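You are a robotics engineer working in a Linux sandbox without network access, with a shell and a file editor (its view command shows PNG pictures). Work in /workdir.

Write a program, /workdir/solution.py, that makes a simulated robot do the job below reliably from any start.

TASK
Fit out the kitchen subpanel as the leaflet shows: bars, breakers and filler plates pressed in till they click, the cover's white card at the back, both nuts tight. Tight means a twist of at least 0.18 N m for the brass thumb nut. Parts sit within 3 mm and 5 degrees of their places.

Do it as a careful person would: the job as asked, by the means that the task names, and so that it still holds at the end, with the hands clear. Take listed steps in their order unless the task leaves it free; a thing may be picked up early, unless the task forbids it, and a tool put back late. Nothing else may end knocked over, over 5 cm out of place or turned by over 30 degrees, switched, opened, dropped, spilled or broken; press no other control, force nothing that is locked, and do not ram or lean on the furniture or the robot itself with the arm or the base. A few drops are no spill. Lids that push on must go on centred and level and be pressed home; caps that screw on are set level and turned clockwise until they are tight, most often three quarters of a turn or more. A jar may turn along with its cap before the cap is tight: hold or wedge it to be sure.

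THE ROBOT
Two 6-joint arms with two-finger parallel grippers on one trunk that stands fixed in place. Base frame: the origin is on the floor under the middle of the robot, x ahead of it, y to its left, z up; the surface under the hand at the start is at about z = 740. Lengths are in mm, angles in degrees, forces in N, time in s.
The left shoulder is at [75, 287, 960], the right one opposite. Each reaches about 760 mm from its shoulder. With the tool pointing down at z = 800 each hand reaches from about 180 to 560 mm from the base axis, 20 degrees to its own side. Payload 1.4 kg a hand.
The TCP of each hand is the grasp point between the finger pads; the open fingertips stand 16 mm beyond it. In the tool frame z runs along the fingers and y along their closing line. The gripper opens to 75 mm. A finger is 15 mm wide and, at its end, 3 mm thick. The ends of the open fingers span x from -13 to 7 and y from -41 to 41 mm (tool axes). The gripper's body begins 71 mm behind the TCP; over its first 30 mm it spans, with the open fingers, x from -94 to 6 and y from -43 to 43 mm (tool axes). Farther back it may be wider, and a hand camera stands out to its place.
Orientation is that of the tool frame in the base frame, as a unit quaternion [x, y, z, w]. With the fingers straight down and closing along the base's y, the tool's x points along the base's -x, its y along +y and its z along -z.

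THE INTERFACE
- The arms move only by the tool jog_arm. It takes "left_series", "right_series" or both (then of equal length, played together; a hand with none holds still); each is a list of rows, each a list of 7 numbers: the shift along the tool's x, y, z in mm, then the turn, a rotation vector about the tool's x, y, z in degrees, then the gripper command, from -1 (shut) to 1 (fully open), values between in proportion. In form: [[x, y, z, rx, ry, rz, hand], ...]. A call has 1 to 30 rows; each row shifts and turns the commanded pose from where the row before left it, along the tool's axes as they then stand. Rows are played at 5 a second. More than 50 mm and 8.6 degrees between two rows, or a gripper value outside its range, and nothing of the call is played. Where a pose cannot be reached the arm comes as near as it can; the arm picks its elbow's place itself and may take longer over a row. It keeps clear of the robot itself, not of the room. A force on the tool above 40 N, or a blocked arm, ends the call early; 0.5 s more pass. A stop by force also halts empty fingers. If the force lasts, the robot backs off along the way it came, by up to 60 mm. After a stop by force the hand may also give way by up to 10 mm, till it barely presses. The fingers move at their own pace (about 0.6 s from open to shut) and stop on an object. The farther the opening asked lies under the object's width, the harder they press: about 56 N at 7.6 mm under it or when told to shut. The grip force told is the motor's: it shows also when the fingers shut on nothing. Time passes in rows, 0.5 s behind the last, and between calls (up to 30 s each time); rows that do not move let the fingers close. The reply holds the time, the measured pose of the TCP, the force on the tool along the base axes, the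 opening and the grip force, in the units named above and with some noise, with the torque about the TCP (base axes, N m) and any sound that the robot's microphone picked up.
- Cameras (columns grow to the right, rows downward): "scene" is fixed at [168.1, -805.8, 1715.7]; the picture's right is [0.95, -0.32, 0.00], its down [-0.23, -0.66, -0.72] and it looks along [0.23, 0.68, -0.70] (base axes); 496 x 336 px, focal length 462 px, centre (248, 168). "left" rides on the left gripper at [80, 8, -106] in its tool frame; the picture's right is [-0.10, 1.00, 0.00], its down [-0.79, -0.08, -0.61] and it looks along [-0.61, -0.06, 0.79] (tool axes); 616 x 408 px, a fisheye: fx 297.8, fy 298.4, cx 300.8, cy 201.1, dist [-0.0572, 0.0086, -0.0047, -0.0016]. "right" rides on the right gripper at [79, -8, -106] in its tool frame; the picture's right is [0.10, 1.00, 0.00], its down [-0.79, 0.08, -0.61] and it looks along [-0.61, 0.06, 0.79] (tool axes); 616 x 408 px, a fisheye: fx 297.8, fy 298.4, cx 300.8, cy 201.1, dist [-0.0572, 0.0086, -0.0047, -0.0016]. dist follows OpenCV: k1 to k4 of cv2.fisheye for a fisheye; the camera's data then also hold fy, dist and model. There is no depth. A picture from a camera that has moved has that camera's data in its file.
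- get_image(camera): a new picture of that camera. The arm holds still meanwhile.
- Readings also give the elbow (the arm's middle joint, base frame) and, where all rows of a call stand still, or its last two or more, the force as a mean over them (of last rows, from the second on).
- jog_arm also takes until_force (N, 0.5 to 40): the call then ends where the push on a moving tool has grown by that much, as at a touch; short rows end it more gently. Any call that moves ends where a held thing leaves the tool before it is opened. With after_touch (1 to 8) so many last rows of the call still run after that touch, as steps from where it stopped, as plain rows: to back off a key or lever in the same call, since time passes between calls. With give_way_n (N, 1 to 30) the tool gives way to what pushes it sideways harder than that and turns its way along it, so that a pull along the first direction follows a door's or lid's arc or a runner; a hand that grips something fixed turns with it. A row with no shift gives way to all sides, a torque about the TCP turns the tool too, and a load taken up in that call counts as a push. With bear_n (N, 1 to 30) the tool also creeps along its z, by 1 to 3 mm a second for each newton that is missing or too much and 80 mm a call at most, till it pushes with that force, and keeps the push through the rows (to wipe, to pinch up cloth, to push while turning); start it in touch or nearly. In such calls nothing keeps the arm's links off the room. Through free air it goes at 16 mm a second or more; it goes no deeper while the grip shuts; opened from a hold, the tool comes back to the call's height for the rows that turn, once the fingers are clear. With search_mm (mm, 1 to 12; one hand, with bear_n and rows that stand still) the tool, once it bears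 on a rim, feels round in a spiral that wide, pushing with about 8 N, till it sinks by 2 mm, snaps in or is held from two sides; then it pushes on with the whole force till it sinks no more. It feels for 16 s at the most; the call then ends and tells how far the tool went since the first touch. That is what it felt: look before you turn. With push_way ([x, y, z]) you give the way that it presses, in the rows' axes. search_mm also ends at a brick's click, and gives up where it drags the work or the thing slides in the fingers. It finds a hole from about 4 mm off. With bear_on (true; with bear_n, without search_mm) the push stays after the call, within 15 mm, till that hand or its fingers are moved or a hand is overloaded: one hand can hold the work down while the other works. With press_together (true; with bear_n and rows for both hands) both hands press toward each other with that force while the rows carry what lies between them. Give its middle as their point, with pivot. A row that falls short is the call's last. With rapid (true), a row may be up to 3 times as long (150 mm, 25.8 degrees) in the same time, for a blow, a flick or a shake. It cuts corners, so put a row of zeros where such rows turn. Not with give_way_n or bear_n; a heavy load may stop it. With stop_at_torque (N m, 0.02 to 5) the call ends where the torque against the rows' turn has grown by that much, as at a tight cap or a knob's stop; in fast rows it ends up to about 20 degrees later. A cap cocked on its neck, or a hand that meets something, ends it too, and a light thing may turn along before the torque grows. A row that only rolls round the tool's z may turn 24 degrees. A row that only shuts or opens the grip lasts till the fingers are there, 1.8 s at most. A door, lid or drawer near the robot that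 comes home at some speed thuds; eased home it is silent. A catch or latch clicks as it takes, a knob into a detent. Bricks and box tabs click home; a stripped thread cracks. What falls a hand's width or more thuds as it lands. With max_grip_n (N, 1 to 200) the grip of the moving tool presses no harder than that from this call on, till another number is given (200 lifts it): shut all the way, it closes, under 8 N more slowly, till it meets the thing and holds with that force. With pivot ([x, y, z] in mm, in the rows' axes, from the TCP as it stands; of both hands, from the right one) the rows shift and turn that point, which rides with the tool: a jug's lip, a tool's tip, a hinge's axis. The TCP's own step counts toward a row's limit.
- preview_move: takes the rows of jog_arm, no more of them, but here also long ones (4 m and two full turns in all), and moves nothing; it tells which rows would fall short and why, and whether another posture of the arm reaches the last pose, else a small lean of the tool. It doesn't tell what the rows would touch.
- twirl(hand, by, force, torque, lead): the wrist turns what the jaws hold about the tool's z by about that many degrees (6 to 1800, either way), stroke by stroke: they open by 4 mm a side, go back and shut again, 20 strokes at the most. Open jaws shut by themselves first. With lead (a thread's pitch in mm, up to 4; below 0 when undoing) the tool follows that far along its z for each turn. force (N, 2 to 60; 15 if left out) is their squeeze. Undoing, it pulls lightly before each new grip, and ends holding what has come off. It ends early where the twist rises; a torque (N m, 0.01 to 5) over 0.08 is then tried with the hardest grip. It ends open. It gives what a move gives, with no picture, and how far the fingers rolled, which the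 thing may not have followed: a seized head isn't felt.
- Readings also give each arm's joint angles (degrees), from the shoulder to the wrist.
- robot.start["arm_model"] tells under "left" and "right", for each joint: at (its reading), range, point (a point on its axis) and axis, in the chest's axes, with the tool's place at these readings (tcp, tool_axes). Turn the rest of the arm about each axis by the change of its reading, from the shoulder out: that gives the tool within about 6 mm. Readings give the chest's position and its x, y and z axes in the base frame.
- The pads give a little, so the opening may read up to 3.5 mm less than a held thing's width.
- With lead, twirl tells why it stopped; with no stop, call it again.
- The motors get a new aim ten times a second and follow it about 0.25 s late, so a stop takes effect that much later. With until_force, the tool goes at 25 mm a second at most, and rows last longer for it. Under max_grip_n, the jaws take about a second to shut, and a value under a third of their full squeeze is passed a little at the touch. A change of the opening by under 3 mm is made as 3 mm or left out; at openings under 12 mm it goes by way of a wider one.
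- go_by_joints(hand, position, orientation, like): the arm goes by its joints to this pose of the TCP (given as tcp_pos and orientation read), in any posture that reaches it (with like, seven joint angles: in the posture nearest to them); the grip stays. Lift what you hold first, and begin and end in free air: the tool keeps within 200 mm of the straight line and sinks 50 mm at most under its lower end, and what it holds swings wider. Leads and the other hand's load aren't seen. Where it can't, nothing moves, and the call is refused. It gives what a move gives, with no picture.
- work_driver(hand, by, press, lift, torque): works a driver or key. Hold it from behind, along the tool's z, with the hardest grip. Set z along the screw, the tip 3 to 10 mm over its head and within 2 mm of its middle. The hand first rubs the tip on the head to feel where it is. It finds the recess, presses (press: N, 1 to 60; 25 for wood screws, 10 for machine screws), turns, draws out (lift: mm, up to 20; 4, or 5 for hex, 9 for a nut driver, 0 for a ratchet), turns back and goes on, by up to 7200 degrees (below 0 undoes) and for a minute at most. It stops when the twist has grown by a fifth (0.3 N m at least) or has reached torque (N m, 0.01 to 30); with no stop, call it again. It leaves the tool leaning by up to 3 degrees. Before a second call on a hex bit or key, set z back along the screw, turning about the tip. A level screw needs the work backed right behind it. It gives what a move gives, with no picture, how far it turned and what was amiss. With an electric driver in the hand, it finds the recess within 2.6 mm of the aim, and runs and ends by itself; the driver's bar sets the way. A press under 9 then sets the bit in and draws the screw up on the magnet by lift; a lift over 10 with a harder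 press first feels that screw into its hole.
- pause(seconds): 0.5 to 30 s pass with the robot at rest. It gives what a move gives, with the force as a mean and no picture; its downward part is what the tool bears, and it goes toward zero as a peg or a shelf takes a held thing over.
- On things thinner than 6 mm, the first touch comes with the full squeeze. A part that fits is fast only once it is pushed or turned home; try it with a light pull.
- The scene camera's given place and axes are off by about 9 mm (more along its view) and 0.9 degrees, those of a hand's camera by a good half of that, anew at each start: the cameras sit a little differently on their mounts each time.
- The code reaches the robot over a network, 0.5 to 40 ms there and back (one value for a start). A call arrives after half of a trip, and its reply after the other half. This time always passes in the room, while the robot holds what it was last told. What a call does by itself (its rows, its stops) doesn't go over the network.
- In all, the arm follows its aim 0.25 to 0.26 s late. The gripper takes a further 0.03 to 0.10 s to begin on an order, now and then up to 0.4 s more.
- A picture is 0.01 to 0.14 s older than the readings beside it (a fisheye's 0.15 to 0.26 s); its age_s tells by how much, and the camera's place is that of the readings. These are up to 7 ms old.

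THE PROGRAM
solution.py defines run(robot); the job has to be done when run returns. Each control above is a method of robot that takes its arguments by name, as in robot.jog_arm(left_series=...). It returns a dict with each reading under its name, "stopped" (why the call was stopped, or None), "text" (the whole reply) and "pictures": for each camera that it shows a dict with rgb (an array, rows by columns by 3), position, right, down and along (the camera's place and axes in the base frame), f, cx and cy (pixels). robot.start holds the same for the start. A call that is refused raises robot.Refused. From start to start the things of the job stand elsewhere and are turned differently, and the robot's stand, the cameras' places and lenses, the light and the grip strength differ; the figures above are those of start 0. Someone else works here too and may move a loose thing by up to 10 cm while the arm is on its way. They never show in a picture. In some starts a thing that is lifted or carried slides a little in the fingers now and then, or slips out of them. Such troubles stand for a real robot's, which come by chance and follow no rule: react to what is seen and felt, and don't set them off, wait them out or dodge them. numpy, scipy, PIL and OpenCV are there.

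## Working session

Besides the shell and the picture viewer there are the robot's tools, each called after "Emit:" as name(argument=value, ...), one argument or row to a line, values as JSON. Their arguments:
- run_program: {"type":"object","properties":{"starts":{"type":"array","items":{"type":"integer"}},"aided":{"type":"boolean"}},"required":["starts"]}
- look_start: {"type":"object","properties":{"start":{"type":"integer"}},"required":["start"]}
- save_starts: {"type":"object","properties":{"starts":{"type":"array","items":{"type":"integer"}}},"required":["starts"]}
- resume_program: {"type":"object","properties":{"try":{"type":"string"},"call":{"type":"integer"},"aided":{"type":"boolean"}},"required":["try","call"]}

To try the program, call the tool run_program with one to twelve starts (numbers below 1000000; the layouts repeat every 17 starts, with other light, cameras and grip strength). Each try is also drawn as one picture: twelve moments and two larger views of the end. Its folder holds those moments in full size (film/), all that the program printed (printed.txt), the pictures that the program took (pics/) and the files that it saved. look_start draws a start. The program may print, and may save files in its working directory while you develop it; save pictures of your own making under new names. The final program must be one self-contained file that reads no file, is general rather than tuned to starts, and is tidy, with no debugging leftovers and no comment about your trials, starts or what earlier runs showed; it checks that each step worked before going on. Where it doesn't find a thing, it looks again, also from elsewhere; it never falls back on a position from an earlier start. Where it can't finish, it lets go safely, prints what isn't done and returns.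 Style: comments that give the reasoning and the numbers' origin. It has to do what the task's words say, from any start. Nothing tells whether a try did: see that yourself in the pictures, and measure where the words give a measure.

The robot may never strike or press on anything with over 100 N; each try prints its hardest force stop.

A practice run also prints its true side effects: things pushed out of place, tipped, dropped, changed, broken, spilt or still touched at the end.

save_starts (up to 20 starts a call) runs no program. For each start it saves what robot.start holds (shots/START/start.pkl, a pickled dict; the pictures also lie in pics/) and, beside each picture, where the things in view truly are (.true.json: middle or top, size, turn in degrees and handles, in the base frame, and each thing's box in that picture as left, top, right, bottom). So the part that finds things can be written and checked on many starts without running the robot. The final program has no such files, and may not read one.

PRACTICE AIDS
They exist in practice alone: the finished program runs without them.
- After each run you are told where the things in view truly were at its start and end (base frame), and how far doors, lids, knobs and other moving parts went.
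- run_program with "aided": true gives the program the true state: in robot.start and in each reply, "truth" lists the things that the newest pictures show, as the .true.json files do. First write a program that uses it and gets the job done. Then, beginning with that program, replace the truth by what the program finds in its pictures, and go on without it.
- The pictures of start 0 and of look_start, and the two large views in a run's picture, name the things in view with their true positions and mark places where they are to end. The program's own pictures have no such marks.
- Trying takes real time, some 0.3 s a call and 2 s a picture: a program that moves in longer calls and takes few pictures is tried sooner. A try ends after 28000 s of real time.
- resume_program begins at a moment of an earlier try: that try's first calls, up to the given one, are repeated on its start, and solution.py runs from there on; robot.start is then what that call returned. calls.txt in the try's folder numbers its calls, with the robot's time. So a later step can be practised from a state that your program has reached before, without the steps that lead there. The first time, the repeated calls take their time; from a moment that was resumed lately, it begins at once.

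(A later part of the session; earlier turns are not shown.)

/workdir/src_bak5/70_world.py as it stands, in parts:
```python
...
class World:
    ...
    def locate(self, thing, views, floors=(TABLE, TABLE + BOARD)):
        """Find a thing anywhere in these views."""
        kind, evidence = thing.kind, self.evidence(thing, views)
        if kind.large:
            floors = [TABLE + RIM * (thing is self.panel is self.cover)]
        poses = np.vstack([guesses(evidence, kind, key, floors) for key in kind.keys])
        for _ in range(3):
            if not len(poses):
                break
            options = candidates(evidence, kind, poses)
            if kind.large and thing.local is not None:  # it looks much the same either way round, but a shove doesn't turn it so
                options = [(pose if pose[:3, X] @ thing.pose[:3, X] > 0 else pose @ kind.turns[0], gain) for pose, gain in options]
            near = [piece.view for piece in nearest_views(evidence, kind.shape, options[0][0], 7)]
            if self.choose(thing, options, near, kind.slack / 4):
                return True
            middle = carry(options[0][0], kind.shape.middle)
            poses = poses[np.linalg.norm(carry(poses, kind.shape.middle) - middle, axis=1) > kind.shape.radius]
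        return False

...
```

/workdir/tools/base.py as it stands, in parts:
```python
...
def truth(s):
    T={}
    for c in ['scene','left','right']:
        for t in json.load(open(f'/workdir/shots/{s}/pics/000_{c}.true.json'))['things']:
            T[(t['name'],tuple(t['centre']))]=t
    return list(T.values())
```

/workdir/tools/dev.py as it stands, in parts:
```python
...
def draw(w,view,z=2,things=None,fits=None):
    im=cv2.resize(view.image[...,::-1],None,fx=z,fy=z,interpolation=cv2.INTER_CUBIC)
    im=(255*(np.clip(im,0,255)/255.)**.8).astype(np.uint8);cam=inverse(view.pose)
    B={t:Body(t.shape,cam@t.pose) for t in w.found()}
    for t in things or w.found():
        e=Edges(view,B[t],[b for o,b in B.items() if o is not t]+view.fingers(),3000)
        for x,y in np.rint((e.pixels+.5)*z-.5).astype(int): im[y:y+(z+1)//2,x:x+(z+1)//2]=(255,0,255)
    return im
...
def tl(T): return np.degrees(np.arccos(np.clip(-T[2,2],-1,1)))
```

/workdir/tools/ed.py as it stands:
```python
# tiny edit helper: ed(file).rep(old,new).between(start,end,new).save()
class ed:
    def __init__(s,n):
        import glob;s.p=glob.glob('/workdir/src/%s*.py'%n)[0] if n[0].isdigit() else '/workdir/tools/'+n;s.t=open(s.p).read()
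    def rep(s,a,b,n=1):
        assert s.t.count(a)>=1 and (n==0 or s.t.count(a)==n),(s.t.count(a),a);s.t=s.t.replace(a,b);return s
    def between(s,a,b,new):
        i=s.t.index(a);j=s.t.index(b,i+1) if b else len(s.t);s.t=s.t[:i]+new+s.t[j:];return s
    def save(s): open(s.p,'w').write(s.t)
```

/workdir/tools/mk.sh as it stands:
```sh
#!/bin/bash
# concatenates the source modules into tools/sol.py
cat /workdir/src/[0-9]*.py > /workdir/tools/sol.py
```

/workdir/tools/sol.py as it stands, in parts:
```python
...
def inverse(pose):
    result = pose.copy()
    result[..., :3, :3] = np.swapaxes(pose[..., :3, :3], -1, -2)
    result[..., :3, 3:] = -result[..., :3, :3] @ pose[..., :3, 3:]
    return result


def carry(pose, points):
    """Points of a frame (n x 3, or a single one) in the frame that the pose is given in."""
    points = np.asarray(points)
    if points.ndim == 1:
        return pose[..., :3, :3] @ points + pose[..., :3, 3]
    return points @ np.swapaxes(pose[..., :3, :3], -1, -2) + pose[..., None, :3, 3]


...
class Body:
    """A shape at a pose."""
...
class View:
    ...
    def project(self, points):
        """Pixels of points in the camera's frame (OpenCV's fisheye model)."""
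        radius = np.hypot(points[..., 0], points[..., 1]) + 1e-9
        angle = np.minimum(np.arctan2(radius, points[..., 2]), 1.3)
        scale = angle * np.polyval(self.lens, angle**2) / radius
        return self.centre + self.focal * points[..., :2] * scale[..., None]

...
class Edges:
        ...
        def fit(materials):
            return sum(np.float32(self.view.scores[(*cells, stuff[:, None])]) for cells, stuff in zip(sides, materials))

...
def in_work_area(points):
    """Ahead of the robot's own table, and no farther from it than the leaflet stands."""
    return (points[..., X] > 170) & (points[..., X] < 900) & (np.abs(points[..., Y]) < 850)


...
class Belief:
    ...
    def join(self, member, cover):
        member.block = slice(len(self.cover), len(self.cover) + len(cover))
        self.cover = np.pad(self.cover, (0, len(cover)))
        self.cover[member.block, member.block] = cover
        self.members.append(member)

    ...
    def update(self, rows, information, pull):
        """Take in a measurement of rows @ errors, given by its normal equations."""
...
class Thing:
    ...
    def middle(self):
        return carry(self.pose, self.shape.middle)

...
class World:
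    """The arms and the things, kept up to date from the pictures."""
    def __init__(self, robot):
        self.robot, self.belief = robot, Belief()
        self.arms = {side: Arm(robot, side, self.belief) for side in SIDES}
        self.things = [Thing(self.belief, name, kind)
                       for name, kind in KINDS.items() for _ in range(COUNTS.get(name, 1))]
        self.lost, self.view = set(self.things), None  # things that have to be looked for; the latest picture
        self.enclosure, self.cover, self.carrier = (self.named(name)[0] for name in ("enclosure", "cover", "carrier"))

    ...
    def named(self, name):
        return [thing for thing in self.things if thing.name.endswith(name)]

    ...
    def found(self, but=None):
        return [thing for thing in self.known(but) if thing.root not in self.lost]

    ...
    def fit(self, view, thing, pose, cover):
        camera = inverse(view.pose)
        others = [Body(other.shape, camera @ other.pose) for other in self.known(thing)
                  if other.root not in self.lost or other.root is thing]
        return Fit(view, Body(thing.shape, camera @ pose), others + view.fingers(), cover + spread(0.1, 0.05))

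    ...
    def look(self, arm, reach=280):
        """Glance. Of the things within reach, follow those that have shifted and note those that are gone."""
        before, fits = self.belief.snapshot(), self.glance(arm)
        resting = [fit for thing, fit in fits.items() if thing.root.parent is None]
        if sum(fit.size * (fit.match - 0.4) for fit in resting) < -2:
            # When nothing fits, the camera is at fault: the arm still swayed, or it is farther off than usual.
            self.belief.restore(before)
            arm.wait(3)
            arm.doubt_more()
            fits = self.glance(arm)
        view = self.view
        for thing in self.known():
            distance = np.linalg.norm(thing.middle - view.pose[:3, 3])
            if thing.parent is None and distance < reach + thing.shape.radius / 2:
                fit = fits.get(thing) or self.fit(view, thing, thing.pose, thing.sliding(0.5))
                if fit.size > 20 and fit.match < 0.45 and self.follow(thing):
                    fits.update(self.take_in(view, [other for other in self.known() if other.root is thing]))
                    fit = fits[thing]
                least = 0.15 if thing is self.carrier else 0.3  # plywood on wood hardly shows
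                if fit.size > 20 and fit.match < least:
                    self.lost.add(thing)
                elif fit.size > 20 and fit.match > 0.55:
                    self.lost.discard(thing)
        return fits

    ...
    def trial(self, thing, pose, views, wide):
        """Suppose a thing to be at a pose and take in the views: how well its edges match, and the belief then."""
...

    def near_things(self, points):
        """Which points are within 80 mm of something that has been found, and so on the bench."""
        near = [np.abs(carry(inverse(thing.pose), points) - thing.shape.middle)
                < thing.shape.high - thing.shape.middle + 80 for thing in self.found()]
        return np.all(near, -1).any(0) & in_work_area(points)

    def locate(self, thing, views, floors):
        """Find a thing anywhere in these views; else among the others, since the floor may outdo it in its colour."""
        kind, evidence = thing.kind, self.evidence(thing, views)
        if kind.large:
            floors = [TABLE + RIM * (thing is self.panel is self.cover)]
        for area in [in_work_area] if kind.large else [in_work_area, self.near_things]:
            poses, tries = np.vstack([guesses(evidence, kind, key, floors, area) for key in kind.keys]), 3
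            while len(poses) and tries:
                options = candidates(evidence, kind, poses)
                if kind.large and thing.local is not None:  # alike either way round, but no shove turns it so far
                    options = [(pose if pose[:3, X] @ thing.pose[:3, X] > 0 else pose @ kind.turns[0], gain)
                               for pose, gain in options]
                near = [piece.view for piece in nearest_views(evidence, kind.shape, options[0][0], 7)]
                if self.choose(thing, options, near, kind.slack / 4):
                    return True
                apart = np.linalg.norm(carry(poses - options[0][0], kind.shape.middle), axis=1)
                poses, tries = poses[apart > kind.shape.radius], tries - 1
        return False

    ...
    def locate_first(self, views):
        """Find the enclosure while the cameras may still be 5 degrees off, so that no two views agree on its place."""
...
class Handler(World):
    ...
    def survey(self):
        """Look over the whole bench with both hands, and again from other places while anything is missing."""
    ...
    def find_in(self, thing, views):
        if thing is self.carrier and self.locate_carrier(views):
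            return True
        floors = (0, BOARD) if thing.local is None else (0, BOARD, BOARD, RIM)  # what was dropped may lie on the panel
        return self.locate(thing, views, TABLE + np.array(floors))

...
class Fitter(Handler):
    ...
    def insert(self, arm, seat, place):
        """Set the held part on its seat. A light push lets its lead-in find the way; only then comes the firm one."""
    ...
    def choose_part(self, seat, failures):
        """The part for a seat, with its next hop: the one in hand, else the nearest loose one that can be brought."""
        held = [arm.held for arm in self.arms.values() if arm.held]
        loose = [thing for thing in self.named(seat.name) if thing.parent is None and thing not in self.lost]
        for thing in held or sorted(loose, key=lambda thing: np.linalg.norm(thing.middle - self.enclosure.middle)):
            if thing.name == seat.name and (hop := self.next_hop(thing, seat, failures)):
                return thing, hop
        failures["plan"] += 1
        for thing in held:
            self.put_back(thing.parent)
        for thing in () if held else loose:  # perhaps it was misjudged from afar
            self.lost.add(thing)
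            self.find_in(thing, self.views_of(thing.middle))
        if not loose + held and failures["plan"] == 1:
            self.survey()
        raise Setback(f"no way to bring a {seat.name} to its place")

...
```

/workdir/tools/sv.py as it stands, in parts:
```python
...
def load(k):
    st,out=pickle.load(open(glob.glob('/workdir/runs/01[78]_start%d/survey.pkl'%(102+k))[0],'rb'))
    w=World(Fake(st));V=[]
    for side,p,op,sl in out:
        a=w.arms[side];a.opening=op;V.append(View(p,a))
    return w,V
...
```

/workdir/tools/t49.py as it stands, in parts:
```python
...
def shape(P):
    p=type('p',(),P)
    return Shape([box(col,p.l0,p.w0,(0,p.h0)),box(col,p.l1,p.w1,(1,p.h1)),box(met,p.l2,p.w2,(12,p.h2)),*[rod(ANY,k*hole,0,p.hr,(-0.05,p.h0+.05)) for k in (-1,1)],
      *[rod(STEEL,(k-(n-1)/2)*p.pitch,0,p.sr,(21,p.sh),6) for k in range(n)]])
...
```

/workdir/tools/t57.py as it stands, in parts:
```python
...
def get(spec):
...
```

```bash
cd /workdir; cat src/45_search.py; cat tools/t57.py; cat tools/t78.py; cat tools/rp.py
```

```text
# ---------------------------------------------------------------------------------------------
# Finding a thing anywhere: guess many poses, and keep the one whose colours explain the most
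# ---------------------------------------------------------------------------------------------


@functools.cache
class Dots:
    """About so many points on a shape's outside. Small patches of a colour tell the most, so they get more."""

    WAYS = carry(turn(Z, 137.5 * np.arange(200)) @ turn(Y, np.degrees(np.arccos(np.linspace(1, -1, 200)))), (0, 0, 1))

    def __init__(self, shape, count):
        materials, corners, normals = (np.array(column) for column in zip(*shape.faces))
        areas = np.linalg.norm(np.cross(corners[:, 1] - corners[:, 0], corners[:, 2] - corners[:, 0]), axis=1) / 2
        face = np.searchsorted(np.cumsum(areas) / areas.sum(), (np.arange(12000) + 0.5) / 12000)
        points = np.einsum("nk,nki->ni", np.random.default_rng(0).dirichlet((1, 1, 1), len(face)), corners[face])
        outside = (shape.distance(points + 0.02 * normals[face]) > 0) & (materials[face] != ANY)
        points, normals, materials = points[outside], normals[face[outside]], materials[face[outside]]
        # Again and again take the one that is farthest from all taken; it stands for those nearest to it.
        density = np.bincount(materials)[materials, None] ** -0.2
        places = np.c_[points, normals * shape.radius / np.sqrt(count) * 3] * density
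        places = np.float32(np.c_[places, 1000 * materials])
        kept, apart, nearest = [], np.full(len(places), np.inf), np.zeros(len(places), int)
        for number in range(count):
            kept.append(apart.argmax())
            squares = np.einsum("ni,ni->n", *[places - places[kept[-1]]] * 2)
            nearest[squares < apart], apart = number, np.minimum(apart, squares)
        share = np.bincount(nearest)
        middles = np.transpose([np.bincount(nearest, column) / share for column in points.T])
        middles -= normals[kept] * np.sum((middles - points[kept]) * normals[kept], 1, keepdims=True)
        self.points, self.normals, self.materials = np.float32(middles), np.float32(normals[kept]), materials[kept]
        self.areas, self.middle = np.float32(share * areas.sum() / len(face)), shape.middle
        self.open = np.ones((len(self.WAYS), len(kept)), np.float32)  # for a camera 350 mm away in each of the ways
        for row, camera in zip(self.open, shape.middle + 350 * self.WAYS):
            front = np.sum((camera - self.points) * self.normals, 1) > 0
            rays = self.points[front] - camera
            row[front] = shape.cast(camera, unit(rays))[0] > np.linalg.norm(rays, axis=1) - 0.5

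    def unhidden(self, cameras):
        """How far each dot is clear of the shape's other parts, for cameras at these places in its frame."""
        weights = np.maximum(np.float32(unit(cameras - self.middle) @ self.WAYS.T) - 0.965, 0)  # ways within 15 degrees
        used = weights.any(0)
        return cv2.gemm(weights[:, used] / weights.sum(1, keepdims=True), self.open[used], 1, None, 0)


class Evidence:
    """What a view shows of a kind of thing, beyond the bare wood and the bodies that are placed already."""

    POOR = -3.5  # all scores below this count alike: the pixel shows something else
    HOLE = carry(turn(Z, 60 * np.arange(6)), (1.6, 0, 0))  # points in a nut's hole, and on the face round it
    FACE = carry(turn(Z, 22.5 * np.arange(16)) @ shift(8 * [5.2, 7.2]), (0, 0, 0))

    def __init__(self, view, bodies, kind):
        self.view, self.pose, self.kind = view, view.pose, kind
        rows, columns = view.clear.shape
        bodies = [Body(body.shape, inverse(self.pose) @ body.pose) for body in bodies] + view.fingers()
        depth, index, material, _ = cast(np.zeros(3), view.grid, bodies)
        material[(index < 0) | (material == PLY)] = WOOD
        depth, material = (np.float32(values).reshape(rows // 2, -1).repeat(2, 0).repeat(2, 1)
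                           for values in (depth, material))
        self.depth, self.backdrop = view.clear * depth, np.full((rows, columns), self.POOR, np.float32)
        for stuff in (WOOD, PLY, *np.unique(material[::2, ::2]).astype(int)):
            near = cv2.dilate(np.uint8(material == (WOOD if stuff == PLY else stuff)), np.ones((3, 3), np.uint8)) > 0
            self.backdrop[near] = np.maximum(self.backdrop[near], view.scores[near, stuff])
        # Patches of its colour that are far larger than itself are floor or furniture.
        window = [int(4 * kind.shape.radius * view.focal[0] / max(self.pose[Z, 3] - TABLE, 100))] * 2
        uncovered = np.float32(self.depth > 150)
        for key in () if kind.large else kind.keys:
            excess = np.maximum(view.scores[..., key] - self.backdrop, 0) * uncovered
            self.backdrop += np.minimum(excess, 1.5 * cv2.blur(excess, window) / (cv2.blur(uncovered, window) + 0.05))

    def gains(self, points, materials):
        """How much better these materials at these points (camera frame) fit than the backdrop; which of them show."""
        rows, columns = self.view.cells(self.view.project(points))
        shown = self.depth[rows, columns] > np.sqrt(np.einsum("...i,...i", points, points)) - 4
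        scores = np.maximum(np.float32(self.view.scores[rows, columns, materials]), self.POOR)
        return shown * (scores - self.backdrop[rows, columns]), shown

    def worth(self, poses, dots):
        """For each pose of a shape, the gains summed over the pixels that it covers, and their number."""
        poses = np.float32(inverse(self.pose) @ poses)
        points = carry(poses, dots.points)
        cameras = inverse(poses)[:, :3, 3]
        facing = np.maximum(cameras @ dots.normals.T - np.sum(dots.points * dots.normals, 1), 0)
        pixels = facing * dots.areas * dots.unhidden(cameras) * self.view.focal[0] ** 2
        pixels /= np.einsum("kni,kni->kn", points, points) ** 1.5
        gains, shown = self.gains(points, dots.materials)
        gain, seen = (gains * pixels).sum(1), (shown * pixels).sum(1)
        return np.array([gain + 3 * seen * self.hole(poses, cameras) if self.kind.round else gain, seen])

    def hole(self, poses, cameras):
        """A nut's outline hardly changes as it tips. What tells is its hole, a spot unlike the even face round it.

        Gives, for the end that each pose turns to the camera, by how much more the spot differs than the face does.
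        """
        ends = NUT_HEIGHT * (cameras[:, Z] > NUT_HEIGHT / 2)
        points = np.float32(carry(poses @ shift(z=ends), np.vstack([self.HOLE, self.FACE])))
        light = np.log(cv2.remap(self.view.image, self.view.project(points), None, cv2.INTER_LINEAR).mean(-1) + 8)
        off = np.minimum(np.abs(light - np.median(light[:, 6:], 1, keepdims=True)), 0.4)
        facing = np.clip(np.abs(unit(cameras - np.outer(ends, (0, 0, 1)))[:, Z]) * 2 - 0.4, 0, 1)
        return (off[:, :6].mean(1) - off[:, 6:].mean(1)) * facing * self.gains(points, BRASS)[1].all(1)


def worth(evidence, poses, dots):
    return sum(piece.worth(poses, dots) for piece in evidence)


def in_work_area(points):
    """Ahead of the robot's own table, and no farther from it than the leaflet stands."""
    return (points[..., X] > 170) & (points[..., X] < 900) & (np.abs(points[..., Y]) < 850)


def guesses(evidence, kind, key, floors, within=in_work_area, count=2000):
    """Poses at rest on one of these floors, within an area, that put a spot of a key colour on such a pixel."""
    random, dots = np.random.default_rng(0), Dots(kind.shape, 400)
    spots, normals = dots.points[dots.materials == key], dots.normals[dots.materials == key]
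    cameras, rays = [], []
    for piece in evidence:
        score = piece.view.scores[..., key]
        rows, columns = np.nonzero((score > -1) & (score > piece.backdrop + 1) & (piece.depth > 0))
        rays.append(piece.view.rays(np.c_[columns, rows]) @ piece.pose[:3, :3].T)
        cameras.append(np.tile(piece.pose[:3, 3], (len(rows), 1)))
    cameras, rays = np.vstack(cameras), np.vstack(rays)
    usable = np.flatnonzero((rays[:, Z] < -0.2) & within(cameras + rays * (TABLE + 20 - cameras[:, Z:]) / rays[:, Z:]))
    if not len(usable):
        return np.zeros((0, 4, 4))
    pixel, spot, rest = (random.choice(among, 20 * count) for among in (usable, len(spots), len(kind.rests)))
    cameras, rays, poses = cameras[pixel], rays[pixel], turn(Z, random.uniform(0, 360, 20 * count)) @ kind.rests[rest]
    spots, normals = (np.einsum("nij,nj->ni", poses[:, :3, :3], values[spot]) for values in (spots, normals))
    heights = spots[:, Z] + poses[:, Z, 3] + random.choice(floors, 20 * count)
    points = cameras + rays * ((heights - cameras[:, Z]) / rays[:, Z])[:, None]
    poses[:, :3, 3] = points - spots
    # The spot has to face the camera, and the other views should show its colour at that point too.
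    agree = sum(piece.gains(carry(inverse(piece.pose), points), key)[0] for piece in evidence)
    agree = np.where((np.sum(normals * rays, 1) < 0) & within(points), agree, -np.inf)
    return poses[np.argsort(-agree * random.uniform(0.3, 1, len(agree)))[:count]]


def climb(evidence, shape, pose, cover, dots=400, trials=80, rounds=6):
    """The pose that explains the most, within about this covariance, by sampling ever closer round the best."""
    random, root = np.random.default_rng(0), np.linalg.cholesky(cover)
    centre, scatter = np.zeros(6), np.eye(6)
    for _ in range(rounds):
        steps = centre + random.standard_normal((trials, 6)) @ scatter.T
        gain, pixels = worth(evidence, pose @ nudge(steps @ root.T, shape.middle), Dots(shape, dots))
        best = steps[np.argsort(0.004 * pixels.mean() * np.sum(steps**2, 1) - gain)[: trials // 7]] - centre
        # Scatter is taken round the old centre, so that it stays wide along the way that it is going.
        scatter = np.linalg.cholesky(0.8 * best.T @ best / len(best) + 0.2 * scatter @ scatter.T)
        centre = centre + best.mean(0)
    return pose @ nudge(root @ centre, shape.middle)


def ranked(evidence, kind, poses, dots):
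    """The poses and their gains, the best first. The less a pose looks like lying still, the more it has to explain."""
    poses = np.array(poses)
    gains = worth(evidence, poses, Dots(kind.shape, dots))[0]
    gains -= np.abs(gains) * (kind.lean(poses) / 110) ** 2
    return poses[np.argsort(-gains)], -np.sort(-gains)


def unlike(kind, poses, most):
    """Indices of the first so many poses that differ clearly from all before them."""
    left, picked = np.arange(len(poses)), []
    while len(left) and len(picked) < most:
        picked.append(left[0])
        left = left[~kind.alike(poses[left], poses[left[0]])]
    return picked


def nearest_views(evidence, shape, pose, most=6):
    pixels = np.array([piece.worth(pose[None], Dots(shape, 120))[1, 0] for piece in evidence])
    return [evidence[k] for k in np.argsort(-pixels)[: np.clip(np.count_nonzero(pixels), 1, most)]]


def resting(evidence, kind, pose):
    """About there, the two likeliest poses for each of the ways in which the thing can lie, with their gains."""
    shape, near, found = kind.shape, nearest_views(evidence, kind.shape, pose), []
    for rest in kind.rests:
        centred = shift(*-carry(rest, shape.middle)) @ rest
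        poses = ranked(near, kind, shift(*carry(pose, shape.middle)) @ turn(Z, np.arange(0, 360, 20)) @ centred, 400)[0]
        for start in poses[unlike(kind, poses, 2)]:
            axes = np.kron(np.eye(2), start[:3, :3])
            found.append(climb(near, shape, start, axes.T @ spread(2, [0.5, 0.5, 12]) @ axes))
    return list(zip(*ranked(evidence, kind, found, 1200)))


def candidates(evidence, kind, poses):
    """Breed from these poses; gives the few that explain nearly the most, with their gains."""
    random, shape, root = np.random.default_rng(0), kind.shape, np.linalg.cholesky(kind.slack)
    poses = ranked(evidence, kind, poses, 120)[0]
    for scale in (1.2, 1.0, 0.8, 0.6):
        parents = poses[unlike(kind, poses, 16)]
        poses = parents[:, None] @ nudge(random.standard_normal((len(parents), 24, 6)) @ root.T * scale, shape.middle)
        # A box looks much the same after a quarter or half turn, so the best is tried in all such ways.
        poses = ranked(evidence, kind, [*parents, *poses.reshape(-1, 4, 4), *parents[0] @ kind.turns], 120)[0]
    poses, gains = ranked(evidence, kind, poses[unlike(kind, poses, 8)], 400)
    poses = [climb(nearest_views(evidence, shape, pose), shape, pose, kind.slack / 2)
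             for pose in poses[gains >= gains[0] - abs(gains[0]) / 3][:5]]
    best = ranked(evidence, kind, poses, 1200)[0][0]
    poses, gains = ranked(evidence, kind, [*poses, *best @ kind.turns], 1200)
    options = [(poses[k], gains[k]) for k in unlike(kind, poses, 5) if gains[k] >= gains[0] - abs(gains[0]) / 7]
    return options + (resting(evidence, kind, poses[0]) if kind.round else [])


# t57.py spec... : replay first survey; spec = run folder or layout number; prints misses against the truth
exec(open('rp.py').read())
from base import truth
class St:
    def __init__(s,st): s.start=st
def get(spec):
    if '_' not in spec:
        k=int(spec);st,out=pickle.load(open(glob.glob('/workdir/runs/01[78]_start%d/survey.pkl'%(102+k))[0],'rb'));out=[(o[0],o[1]) for o in out]
    else:
        k=int(spec.split('start')[1])%17;st=pickle.load(open('/workdir/shots/%d/start.pkl'%k,'rb'))
        out=[pic(spec,n) for n in [int(l.split()[0]) for l in open('/workdir/runs/%s/calls.txt'%spec) if 'get_image' in l][:14]]
    w=Handler(St(st));V=[]
    for side,p in out: w.arms[side].opening=75;V.append(View(p,w.arms[side]))
    for a in w.arms.values(): a.find_mount([v for v in V if v.arm is a][-4:])
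    return k,w,V
def report(k,w):
    tr=truth(k);g=w.named('green breaker')[0];off=g.middle-[t for t in tr if tname(t['name'])==g.name][0]['centre'];s=''
    for th in w.things:
        c=[t for t in tr if tname(t['name'])==th.name]
        if th in w.lost: s+=' | %s LOST'%th.name;continue
        if not c: continue
        t=min(c,key=lambda t:np.linalg.norm(t['centre']-th.middle+off));d=th.middle-off*(1,1,0)-t['centre'];tilt=180-tl(th.pose)
        if np.linalg.norm(d[:2])>8 or abs(d[2])>5 or abs(tilt-t['tilt'])>15: s+=' | %s %s tilt %.0f/%.0f'%(th.name,d.round(),tilt,t['tilt'])
    return s
if __name__=='__main__':
  for spec in sys.argv[1:]:
    t0=time.process_time();k,w,V=get(spec);w.locate_first(V)
    for th in w.things:
        if th in w.lost: w.find_in(th,V)
    print(spec,'%.0fs'%(time.process_time()-t0),report(k,w),flush=True)
exec(open('rp.py').read())
_ch=World.choose
def choose(self,thing,options,views,wide):
    most=max(g for _,g in options)
    print('  ',' '.join('%.0f:g%.2f/m%.2f'%(180-tl(p),g/most,self.trial(thing,p,views,wide).match) for p,g in options))
    return _ch(self,thing,options,views,wide)
World.choose=choose
T=[]
for run,last in (('034_start88',653),('034_start88',820),('034_start88',861),('034_start88',634)):
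    calls=[int(l.split()[0]) for l in open('/workdir/runs/%s/calls.txt'%run) if 'get_image' in l]
    ns=[n for n in calls if n<=last][-3:];V=[]
    for n in ns:
        w,arm=rp(run,n);w.look(arm,400);V.append(w.view)
    for v in V: v.arm=arm
    th=min([t for t in w.named('nut') if t.parent is None],key=lambda t:np.linalg.norm(t.middle-arm.pose[:3,3]));w.lost.add(th);print(ns,w.find_in(th,V),th.middle,180-tl(th.pose))
    col=[]
    for n,v in zip(ns,V):
        c=v.project(carry(inverse(v.pose),th.middle));d=np.linalg.norm(th.middle-v.pose[:3,3]);r=int(22*300/d);z=6;print(d.round(),end=' ')
        crop=lambda im:cv2.resize(cv2.getRectSubPix(im,(2*r*z,2*r*z),(float(c[0]*z),float(c[1]*z))),(220,220),interpolation=cv2.INTER_AREA)
        col+=[crop(cv2.resize(pic(run,n)[1]['rgb'][...,::-1],None,fx=z,fy=z,interpolation=cv2.INTER_CUBIC)),crop(draw(w,v,z,[th]))]
    T.append(np.hstack(col))
cv2.imwrite('/workdir/v/a.png',np.vstack(T))
# replay helpers: rp(run, call) -> world before that look, with a robot that returns that picture
import glob,pickle,os,sys,json
os.system('/workdir/tools/mk.sh');exec(open('/workdir/tools/sol.py').read());exec(open('/workdir/tools/dev.py').read())
_t=open('/workdir/tools/trace.py').read();exec(_t[:_t.index('W=[None]')])
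log=print
def pic(run,n):
    calls=[int(l.split()[0]) for l in open('/workdir/runs/%s/calls.txt'%run) if 'get_image' in l]
    f=sorted([f for f in glob.glob('/workdir/runs/%s/pics/*.json'%run) if '/000_' not in f],key=lambda f:int(f.split('/')[-1].split('_')[0]))[calls.index(n)];p=json.load(open(f));p['rgb']=cv2.imread(f[:-4]+'png')[...,::-1].copy()
    return f.split('_')[-1][:-5],p
class Fake:
    def __init__(s,run): s.run,s.n=run,0
    def get_image(s,camera): 
        side,p=pic(s.run,s.k);return {'pictures':{side:p}}
def rp(run,n,ck=None):
    r=Fake(run);f=glob.glob('/workdir/runs/%s/ck_%04d_%s*.pkl'%(run,ck or n-1,'' if ck else 'look'))[0];w=restore(f,r);r.k=n
    return w,w.arms[pic(run,n)[0]]
def show(fits): return ' '.join('%s:%d/%d'%(th.name[:3],100*q.match,q.size) for th,q in fits.items() if q.size>10)
```

```bash
cd /workdir/tools; ./mk.sh; (timeout 560 python3 t57.py 2 3 6 033_start72 > ../v/r1.txt 2>&1 &) ; timeout 560 python3 t57.py 11 7 034_start85 034_start88 > ../v/r2.txt 2>&1; sleep 5; cat ../v/r1.txt ../v/r2.txt
```

```text
2 109s  | cover [9. 2. 0.] tilt 0/0
3 96s 
6 108s 
033_start72 109s 
11 135s  | enclosure [-9.  1. -2.] tilt 0/0 | cover [-15.   2.   0.] tilt 0/0 | ground bar [ 5.  6. -1.] tilt 89/90
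7 101s 
034_start85 126s  | filler [ 2. -1. -2.] tilt 98/0 | filler [380. 165.   0.] tilt 0/0
034_start88 98s 
```

```bash
cd /workdir/tools; cat > t79.py <<'E'
exec(open('t57.py').read().split("if __name__")[0])
k,w,V=get(sys.argv[1]);w.locate_first(V)
for th in w.things:
    if th in w.lost and th.name not in('filler','nut'): w.find_in(th,V)
import copyreg
pickle.dump(None,open('/tmp/x','wb'))
_ch=World.choose
def choose(self,thing,options,views,wide):
    most=max(g for _,g in options)
    print('  ',thing.name,' '.join('%s %.0f:g%.0f/m%.2f'%(carry(p,thing.shape.middle).round(),180-tl(p),g,self.trial(thing,p,views,wide).match) for p,g in options))
    return _ch(self,thing,options,views,wide)
World.choose=choose
for th in w.named('filler'): print(w.find_in(th,V),th.middle)
print([ (t['name'],t['centre'],t['tilt']) for t in truth(k) if 'fill' in t['name'] or 'leaf' in t['name'] or 'carr' in t['name']])
print([(t.name,t.middle.round()) for t in w.found()])
T=[]
for t in [t for t in truth(k) if 'fill' in t['name']]:
    col=[]
    for v in V:
        p=carry(inverse(v.pose),np.array(t['centre'],float));c=v.project(p)
        if p[2]>0 and 20<c[0]<596 and 20<c[1]<388:
            r=int(50*300/np.linalg.norm(p));z=4
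            im=draw(w,v,z,w.named('filler'))
            col.append(cv2.resize(cv2.getRectSubPix(im,(2*r*z,2*r*z),(float(c[0]*z),float(c[1]*z))),(220,220),interpolation=cv2.INTER_AREA))
    col=(col+[np.zeros((220,220,3),np.uint8)]*7)[:7];T.append(np.hstack(col))
cv2.imwrite('/workdir/v/a.png',np.vstack(T))
E
timeout 500 python3 t79.py 034_start85; grep -v "^    look" ../runs/034_start85/log.txt | tail -60 | cut -c1-220
```

```text
   filler [ 461. -604.  763.] 171:g911/m0.24 [ 461. -604.  763.] 92:g904/m0.25 [ 461. -604.  763.] 9:g898/m0.28 [ 466. -604.  760.] 88:g888/m0.28 [ 463. -614.  752.] 79:g872/m0.30
   filler [ 464. -607.  757.] 175:g878/m0.24 [ 464. -607.  757.] 5:g875/m0.22 [ 464. -607.  757.] 92:g870/m0.25 [ 464. -607.  757.] 88:g870/m0.25 [ 466. -615.  753.] 79:g852/m0.29
   filler [ 497. -205.  750.] 98:g1002/m0.62 [ 497. -205.  750.] 82:g916/m0.60 [ 462. -607.  758.] 94:g893/m0.19 [ 462. -607.  758.] 8:g886/m0.18 [ 462. -607.  759.] 172:g886/m0.18
True [ 493.4 -206.3  753.9]
   filler [ 464. -608.  756.] 3:g918/m0.28 [ 464. -608.  756.] 177:g904/m0.28 [ 464. -608.  756.] 90:g903/m0.29 [ 464. -608.  756.] 90:g886/m0.25 [ 461. -599.  768.] 169:g881/m0.21
   filler [371. 752. 781.] 11:g943/m0.27 [373. 757. 778.] 87:g915/m0.28 [371. 752. 781.] 79:g912/m0.36 [371. 752. 781.] 169:g912/m0.27 [ 466. -611.  750.] 177:g862/m0.00
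   filler [371. 752. 781.] 11:g943/m0.27 [373. 757. 778.] 87:g915/m0.28 [371. 752. 781.] 79:g912/m0.36 [371. 752. 781.] 169:g912/m0.27 [ 466. -611.  750.] 177:g862/m0.00
   filler [873. -38. 754.] 10:g521/m0.53 [873. -38. 754.] 97:g518/m0.45 [873. -38. 754.] 83:g510/m0.44 [880. -35. 750.] 169:g510/m0.46
True [871.8 -39.6 756.5]
[('white filler plate', [505.0, -207.0, 756.0], 0), ('white filler plate', [504.0, -257.0, 756.0], 0), ('breaker carrier', [500.0, -152.0, 748.0], 0)]
[('enclosure', array([446., 163., 775.])), ('cover', array([517., 497., 753.])), ('leaflet', array([788., 147., 873.])), ('red breaker', array([433., -65., 782.])), ('red breaker', array([ 390., -183.,  783.])), ('blue breaker', array([ 391., -128.,  783.])), ('blue breaker', array([ 390., -239.,  782.])), ('green breaker', array([ 502., -104.,  783.])), ('yellow breaker', array([ 502., -158.,  782.])), ('black breaker', array([346., -59., 782.])), ('carrier', array([ 486., -150.,  749.])), ('neutral bar', array([ 580., -104.,  763.])), ('ground bar', array([ 617., -211.,  763.])), ('filler', array([ 494., -206.,  754.])), ('filler', array([872., -40., 756.]))]
INSTALL filler [996 t1735 c325] 417MB
  plan 0.4s filler [734. -15. 748.] yaw2 tilt180 None
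  plan 0.4s filler [734. -15. 748.] yaw2 tilt180 None
   choose True filler [736. -31. 747.] yaw6 tilt159
 SETBACK [1002 t1749 c328] no way to bring a filler to its place
  plan 0.4s filler [736. -31. 747.] yaw6 tilt159 None
  plan 0.4s filler [736. -31. 747.] yaw6 tilt159 None
   choose True filler [733. -23. 750.] yaw-174 tilt162
 SETBACK [1008 t1762 c331] no way to bring a filler to its place
  plan 0.4s filler [733. -23. 750.] yaw-174 tilt162 None
  plan 0.4s filler [733. -23. 750.] yaw-174 tilt162 None
   choose True filler [737. -35. 745.] yaw-172 tilt155
 SETBACK [1014 t1776 c334] no way to bring a filler to its place
  plan 0.4s filler [737. -35. 745.] yaw-172 tilt155 None
  plan 0.3s filler [737. -35. 745.] yaw-172 tilt155 None
   choose True filler [734. -41. 755.] yaw2 tilt0
 SETBACK [1020 t1789 c337] no way to bring a filler to its place
  plan 0.3s filler [734. -41. 755.] yaw2 tilt0 None
    follow filler
    follow filler
   choose True filler [733. -41. 755.] yaw-179 tilt180
 SETBACK [1026 t1802 c339] no way to bring a filler to its place
  plan 0.4s filler [733. -41. 755.] yaw-179 tilt180 None
  plan 0.4s filler [733. -41. 755.] yaw-179 tilt180 None
   choose True filler [733. -42. 753.] yaw-171 tilt172
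 SETBACK [1032 t1815 c342] no way to bring a filler to its place
FAILED INSTALL filler
INSTALL filler [1032 t1815 c342] 417MB
  plan 0.3s filler [733. -42. 753.] yaw-171 tilt172 None
  plan 0.3s filler [733. -42. 753.] yaw-171 tilt172 None
   choose True filler [735. -37. 750.] yaw4 tilt178
 SETBACK [1038 t1829 c345] no way to bring a filler to its place
  plan 0.4s filler [735. -37. 750.] yaw4 tilt178 None
  plan 0.4s filler [735. -37. 750.] yaw4 tilt178 None
   choose True filler [735. -21. 747.] yaw-171 tilt152
 SETBACK [1044 t1842 c348] no way to bring a filler to its place
  plan 0.4s filler [735. -21. 747.] yaw-171 tilt152 None
  plan 0.4s filler [735. -21. 747.] yaw-171 tilt152 None
   choose True filler [739. -35. 747.] yaw-177 tilt180
 SETBACK [1050 t1856 c351] no way to bring a filler to its place
  plan 0.4s filler [739. -35. 747.] yaw-177 tilt180 None
  plan 0.3s filler [739. -35. 747.] yaw-177 tilt180 None
   choose True filler [734. -41. 751.] yaw0 tilt170
 SETBACK [1056 t1869 c354] no way to bring a filler to its place
  plan 0.4s filler [734. -41. 751.] yaw0 tilt170 None
  plan 0.4s filler [734. -41. 751.] yaw0 tilt170 None
   choose True filler [734. -41. 752.] yaw-25 tilt86
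 SETBACK [1062 t1882 c356] no way to bring a filler to its place
  plan 0.4s filler [734. -41. 752.] yaw-25 tilt86 None
   choose True filler [735. -36. 755.] yaw2 tilt180
 SETBACK [1068 t1895 c359] no way to bring a filler to its place
  plan 0.4s filler [735. -36. 755.] yaw2 tilt180 None
  plan 0.4s filler [735. -36. 755.] yaw2 tilt180 None
   choose True filler [736. -36. 749.] yaw-5 tilt71
 SETBACK [1074 t1909 c362] no way to bring a filler to its place
  plan 0.5s filler [736. -36. 749.] yaw-5 tilt71 None
   choose True filler [734. -40. 750.] yaw-176 tilt165
 SETBACK [1080 t1922 c364] no way to bring a filler to its place
FAILED INSTALL filler
END [1081 t1928 c364] [(array([ 0.7,  1.5, -1.4,  5.5,  1.1, -4. ]), array([-0.3, -1. ])), (array([ 0.9,  0.9,  0.4, -1.6, -1.6, -1.1]), array([ 0.2, -1.1]))]
```

View /workdir/v/a.png

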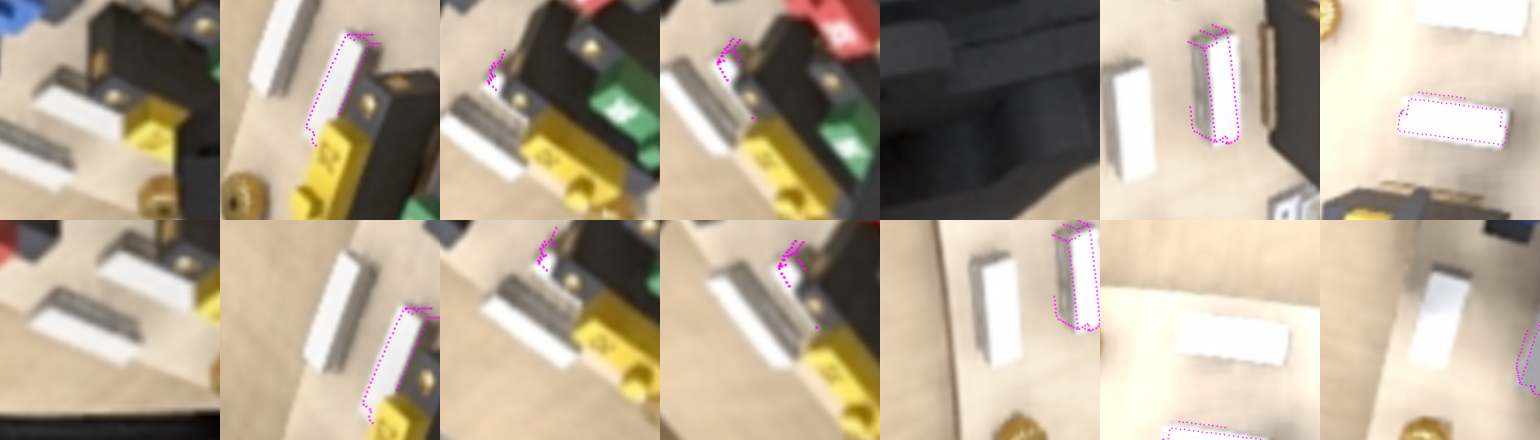

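```bash
cd /workdir/tools; python3 - <<'E'
from base import truth
import numpy as np
for k in range(17):
    tr=truth(k)
    small=[t for t in tr if any(n in t['name'] for n in('fill','nut','bar','breaker')) and 'carrier' not in t['name']]
    c=np.array([t['centre'] for t in small]);car=[t for t in tr if 'carrier' in t['name']][0]['centre'];enc=[t for t in tr if 'enclos' in t['name'] or 'panel' in t['name'] and 'cover' not in t['name']]
    d=np.linalg.norm(c[:,:2]-np.array(car)[:2],axis=1)
    print(k,len(small),'x',c[:,0].min(),c[:,0].max(),'y',c[:,1].min(),c[:,1].max(),'from carrier max %.0f'%d.max(),[ (t['name'][:10],t['centre']) for t in tr if 'leaf' in t['name'] or 'sheet' in t['name']], 'sh %.0f'%max(min(np.linalg.norm(p[:2]-(75,s*287)) for s in (1,-1)) for p in c))
E
```

```text
0 13 x 361.0 691.0 y -257.0 27.0 from carrier max 262 [] sh 669
1 13 x 295.0 553.0 y -320.0 5.0 from carrier max 269 [] sh 547
2 13 x 210.0 520.0 y -223.0 -7.0 from carrier max 181 [] sh 523
3 13 x 395.0 676.0 y -320.0 -42.0 from carrier max 199 [] sh 601
4 13 x 324.0 653.0 y -323.0 -31.0 from carrier max 238 [] sh 618
5 13 x 295.0 555.0 y -270.0 -18.0 from carrier max 210 [] sh 537
6 13 x 295.0 578.0 y -270.0 -20.0 from carrier max 199 [] sh 525
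7 13 x 329.0 648.0 y -170.0 87.0 from carrier max 210 [] sh 609
8 13 x 395.0 707.0 y -220.0 -17.0 from carrier max 220 [] sh 647
9 13 x 221.0 523.0 y -220.0 -17.0 from carrier max 195 [] sh 516
10 13 x 345.0 632.0 y -125.0 112.0 from carrier max 215 [] sh 603
11 13 x 284.0 611.0 y -220.0 28.0 from carrier max 188 [] sh 560
12 13 x 279.0 622.0 y -119.0 108.0 from carrier max 203 [] sh 597
13 13 x 324.0 683.0 y -170.0 152.0 from carrier max 290 [] sh 626
14 13 x 322.0 664.0 y -120.0 163.0 from carrier max 249 [] sh 602
15 13 x 283.0 556.0 y -268.0 22.0 from carrier max 252 [] sh 549
16 13 x 395.0 627.0 y -170.0 33.0 from carrier max 162 [] sh 610
```

```bash
cd /workdir/tools; ls ../runs/034_start85/o*.jpg | tail -5; grep -n "def leaflet_solids" -A12 ../src/30_models.py; python3 - <<'E'
import cv2,glob,numpy as np
f=sorted(glob.glob('/workdir/runs/034_start85/o*.jpg'))[-3:-1]
cv2.imwrite('/workdir/v/a.png',np.hstack([cv2.resize(cv2.imread(x),None,fx=.65,fy=.65,interpolation=cv2.INTER_AREA) for x in f]))
E
```

```text
../runs/034_start85/o1072.jpg
../runs/034_start85/o1074.jpg
../runs/034_start85/o1076.jpg
../runs/034_start85/o1078.jpg
../runs/034_start85/o1080.jpg
91:def leaflet_solids():
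92-    """An A3 card that leans back over its flat foot."""
93-    return [(WHITE, carry(turn(Y, 27.5), box(WHITE, (0, 2), 210, (0, 297))[1])), box(WHITE, (2, 140), 210, (-1, 1))]
94-
95-
96-# A finger's cross-sections in the tool frame (z, x from, x to, y from, y to; y from its pad),
97-# measured in side views of one hand by the other: a wedge whose back slopes away from the camera.
98-FINGER = np.array([
99-    [15.3, -4.8, 6.0, 0, 2.75], [0.3, -18.2, 6.15, 0, 5.3], [-11.4, -28.5, 6.3, 0.7, 7.25],
100-    [-29.7, -44.9, 6.45, 1.9, 14.65], [-45, -58.5, 6.6, 2.8, 20.8], [-52, -94, 6.6, 4, 23], [-71, -94, 6.6, 4, 23],
101-])
102-FINGER_TIP = FINGER[0, 0]
103-
```

View /workdir/v/a.png

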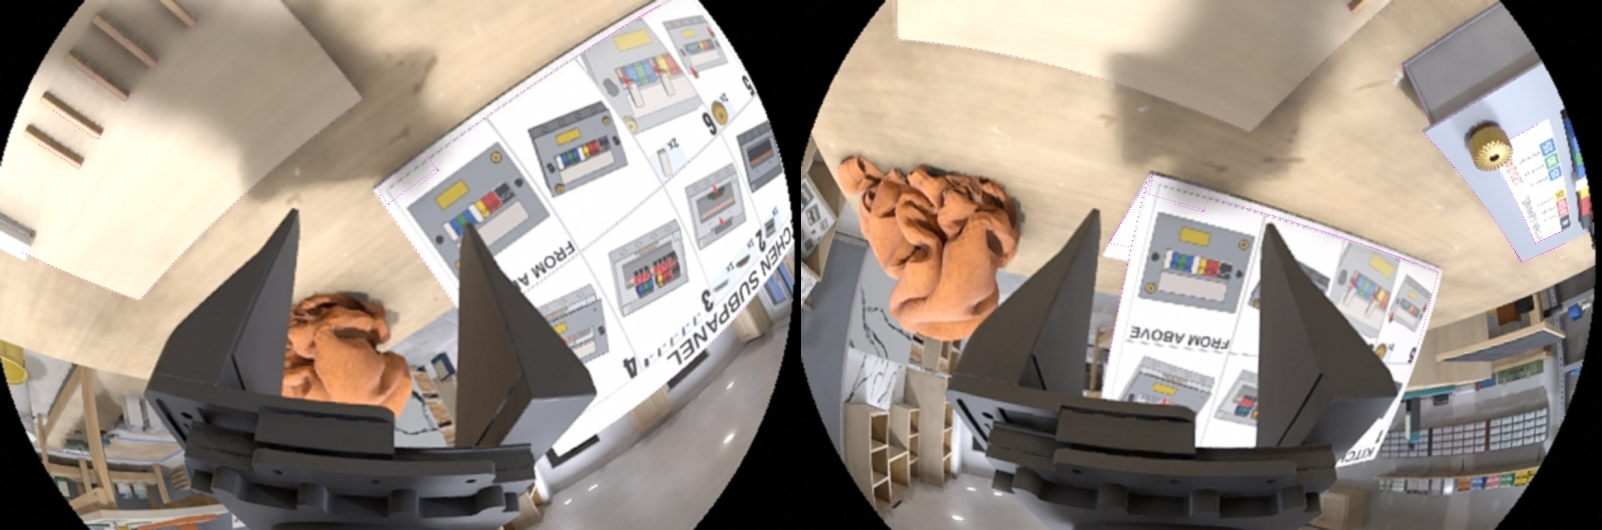

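```bash
cd /workdir/tools; python3 - <<'E'
import sys
sys.path.insert(0,'/workdir/tools')
from ed import ed
e=ed('70')
e.between('    def near_things(self, points):','    def locate(self, thing','''    def search_areas(self, kind):
        """Tests of whether points are where a thing may be. A small one is also sought among the others only, since
        the floor may outdo it in its colour. The leaflet's edges and print would pass for many a small one."""
        def near(bodies, points, margin):
            return sum((np.all(np.abs(carry(inverse(body.pose), points) - body.shape.middle)
                               < body.shape.high - body.shape.middle + margin, -1) for body in bodies), 0) > 0

        def anywhere(points):
            shunned = [thing for thing in self.found() if thing.name == "leaflet"] + self.mirages
            return in_work_area(points) > near(shunned, points, 25)

        def among_others(points):
            return anywhere(points) & near([thing for thing in self.found() if thing.name != "leaflet"], points, 80)

        return [in_work_area] if kind.large else [anywhere, among_others]

''')
e.rep('''"""Find a thing anywhere in these views; else among the others, since the floor may outdo it in its colour."""''','''"""Find a thing anywhere in these views."""''')
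e.rep("for area in [in_work_area] if kind.large else [in_work_area, self.near_things]:","for area in self.search_areas(kind):")
e.rep('''        self.enclosure, self.cover, self.carrier = (''','''        self.mirages = []  # bodies that were taken for a part, but seem to be none
        self.enclosure, self.cover, self.carrier = (''')
e.rep("                elif fit.size > 20 and fit.match > 0.55:\n","                elif fit.size > 20 and fit.match > 0.55 and not thing.kind.round:\n")
e.save()
e=ed('90')
e.rep('''        if not loose + held and failures["plan"] == 1:
            self.survey()
''','''        if not held and failures["plan"] == (5 if loose else 1):  # perhaps it is no part, and the real one is elsewhere
            self.mirages = [Body(thing.shape, thing.pose) for thing in loose]
            self.lost.update(loose)
            self.survey()
''')
e.save()
E
grep -n "class Body\|^Body" -A3 ../src/*.py | head; cat t73.py; cat t75.py | head -40; python3 -c "
import pickle;L=pickle.load(open('/workdir/v/nutlooks.pkl','rb'));print(len(L),L[:8])"
```

```text
../src/20_shapes.py:75:class Body:
../src/20_shapes.py-76-    """A shape at a pose."""
../src/20_shapes.py-77-
../src/20_shapes.py-78-    def __init__(self, shape, pose):
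exec(open('t57.py').read().split("if __name__")[0])
def resting(evidence, kind, pose):
    shape, found = kind.shape, []
    near = nearest_views(evidence, shape, pose)
    for rest in kind.rests:
        poses = shift(*carry(pose, shape.middle)) @ turn(Z, np.arange(0, 360, 20)) @ make_pose(rest[:3, :3], (0, 0, 0)) @ shift(*-shape.middle)
        poses = ranked(near, kind, poses, 400)[0]
        for p in poses[unlike(kind, poses, 2)]:
            rows = np.kron(np.eye(2), p[:3, :3].T)
            found.append(climb(near, shape, p, rows @ spread(2, [0.5, 0.5, 12]) @ rows.T))
    return list(zip(*ranked(evidence, kind, found, 1200)))
_ch=World.choose
EV=[None]
_ev=World.evidence
def ev(self,thing,views):
    EV[0]=_ev(self,thing,views);return EV[0]
World.evidence=ev
def choose(self,thing,options,views,wide):
    if thing.name=='nut':
        t0=time.process_time();more=resting(EV[0],thing.kind,options[0][0]);t1=time.process_time()-t0
        most=max(g for _,g in options+more);s=''
        for k,(p,g) in enumerate(options+more):
            t=self.trial(thing,p,views,wide);s+=' %s%.0f:g%.2f/m%.2f'%('| ' if k==len(options) else '',180-tl(p),g/most,t.match)
        tr=min([t for t in truth(K[0]) if tname(t['name'])=='nut'],key=lambda t:np.linalg.norm(t['centre']-options[0][0][:3,3]))
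        print('  L%d true%.0f'%(K[0],tr['tilt']),s,'%.1fs'%t1,flush=True)
        options=options+more
    return _ch(self,thing,options,views,wide)
World.choose=choose
K=[0]
for spec in sys.argv[1:]:
    k,w,V=get(spec);K[0]=k;w.locate_first(V)
    for th in w.things:
        if th in w.lost: w.find_in(th,V)
    print(spec,report(k,w),flush=True)
exec(open('rp.py').read())
run='033_start72'
_ch=World.choose
def choose(self,thing,options,views,wide):
    most=max(g for _,g in options)
    print('  ',' '.join('%.0f:g%.2f/m%.2f'%(180-tl(p),g/most,self.trial(thing,p,views,wide).match) for p,g in options))
    return _ch(self,thing,options,views,wide)
World.choose=choose
calls=[int(l.split()[0]) for l in open('/workdir/runs/%s/calls.txt'%run) if 'get_image' in l]
for last in (991,):
    ns=[n for n in calls if n<=last][-3:];V=[]
    for n in ns:
        w,arm=rp(run,n);w.look(arm,400);V.append(w.view)
    for v in V: v.arm=arm
    th=[t for t in w.named('nut') if t.parent is None][0];w.lost.add(th);print(ns,w.find_in(th,V),th.middle,180-tl(th.pose))
steps=leaflet_steps(1)
def chain(th,seat):
    s=''
    for _ in range(5):
        t0=time.process_time();h=w.next_hop(th,seat,collections.Counter())
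        if not h: return s+' NONE %.0fs'%(time.process_time()-t0)
        s+=' [%s fam%d tilt%.0f>%.0f skew%.0f up%.1f %.0fs]'%(h.arm.side[0],h.family,tl(th.pose@h.approach),tl(h.target@h.grasp),gap(h.grasp,h.approach)[1],h.target[2,2],time.process_time()-t0)
        if h.final: return s+' FINAL'
        th.local=h.target;r=th.nearest_rest();u=th.pose[:3,:3]@r[2,:3];ax=np.cross(u,(0,0,1));th.local=nudge(np.r_[0,0,0,unit(ax)*np.arcsin(np.linalg.norm(ax))],th.middle)@th.local;th.local=shift(z=carry(h.target,th.shape.corners)[:,2].min()-carry(th.local,th.shape.corners)[:,2].min())@th.local
    return s
seat=[s for s in steps[3] if not w.occupant(s)][0]
for xy in ((595,-64),(500,-330),(620,100),(420,-200)):
    th.local=shift(*xy,TABLE)@turn(Z,xy[1])@th.kind.rests[3];print('nut',xy,chain(th,seat),flush=True)
th.local=shift(700,-500,TABLE)
f=w.named('filler')[0]
for xy in ((595,-64),(500,-330),(420,-200)):
    f.local=shift(*xy,TABLE)@turn(Z,xy[1])@f.kind.rests[2];print('filler',xy,chain(f,steps[4][0]),flush=True)
print(resource.getrusage(0).ru_maxrss/1024)
537 [('030_start17', 33, 1, 200, 0, 0, 15), ('030_start17', 35, 1, 150, 0, 0, 12), ('030_start17', 50, 1, 150, 0, 0, 13), ('030_start17', 52, 1, 155, 0, 0, 14), ('030_start17', 54, 1, 151, 0, 1, 12), ('030_start17', 96, 0, 212, 0, 0, 13), ('030_start17', 178, 0, 136, 0, 0, 13), ('030_start17', 294, 0, 292, 0, 2, 13)]
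```

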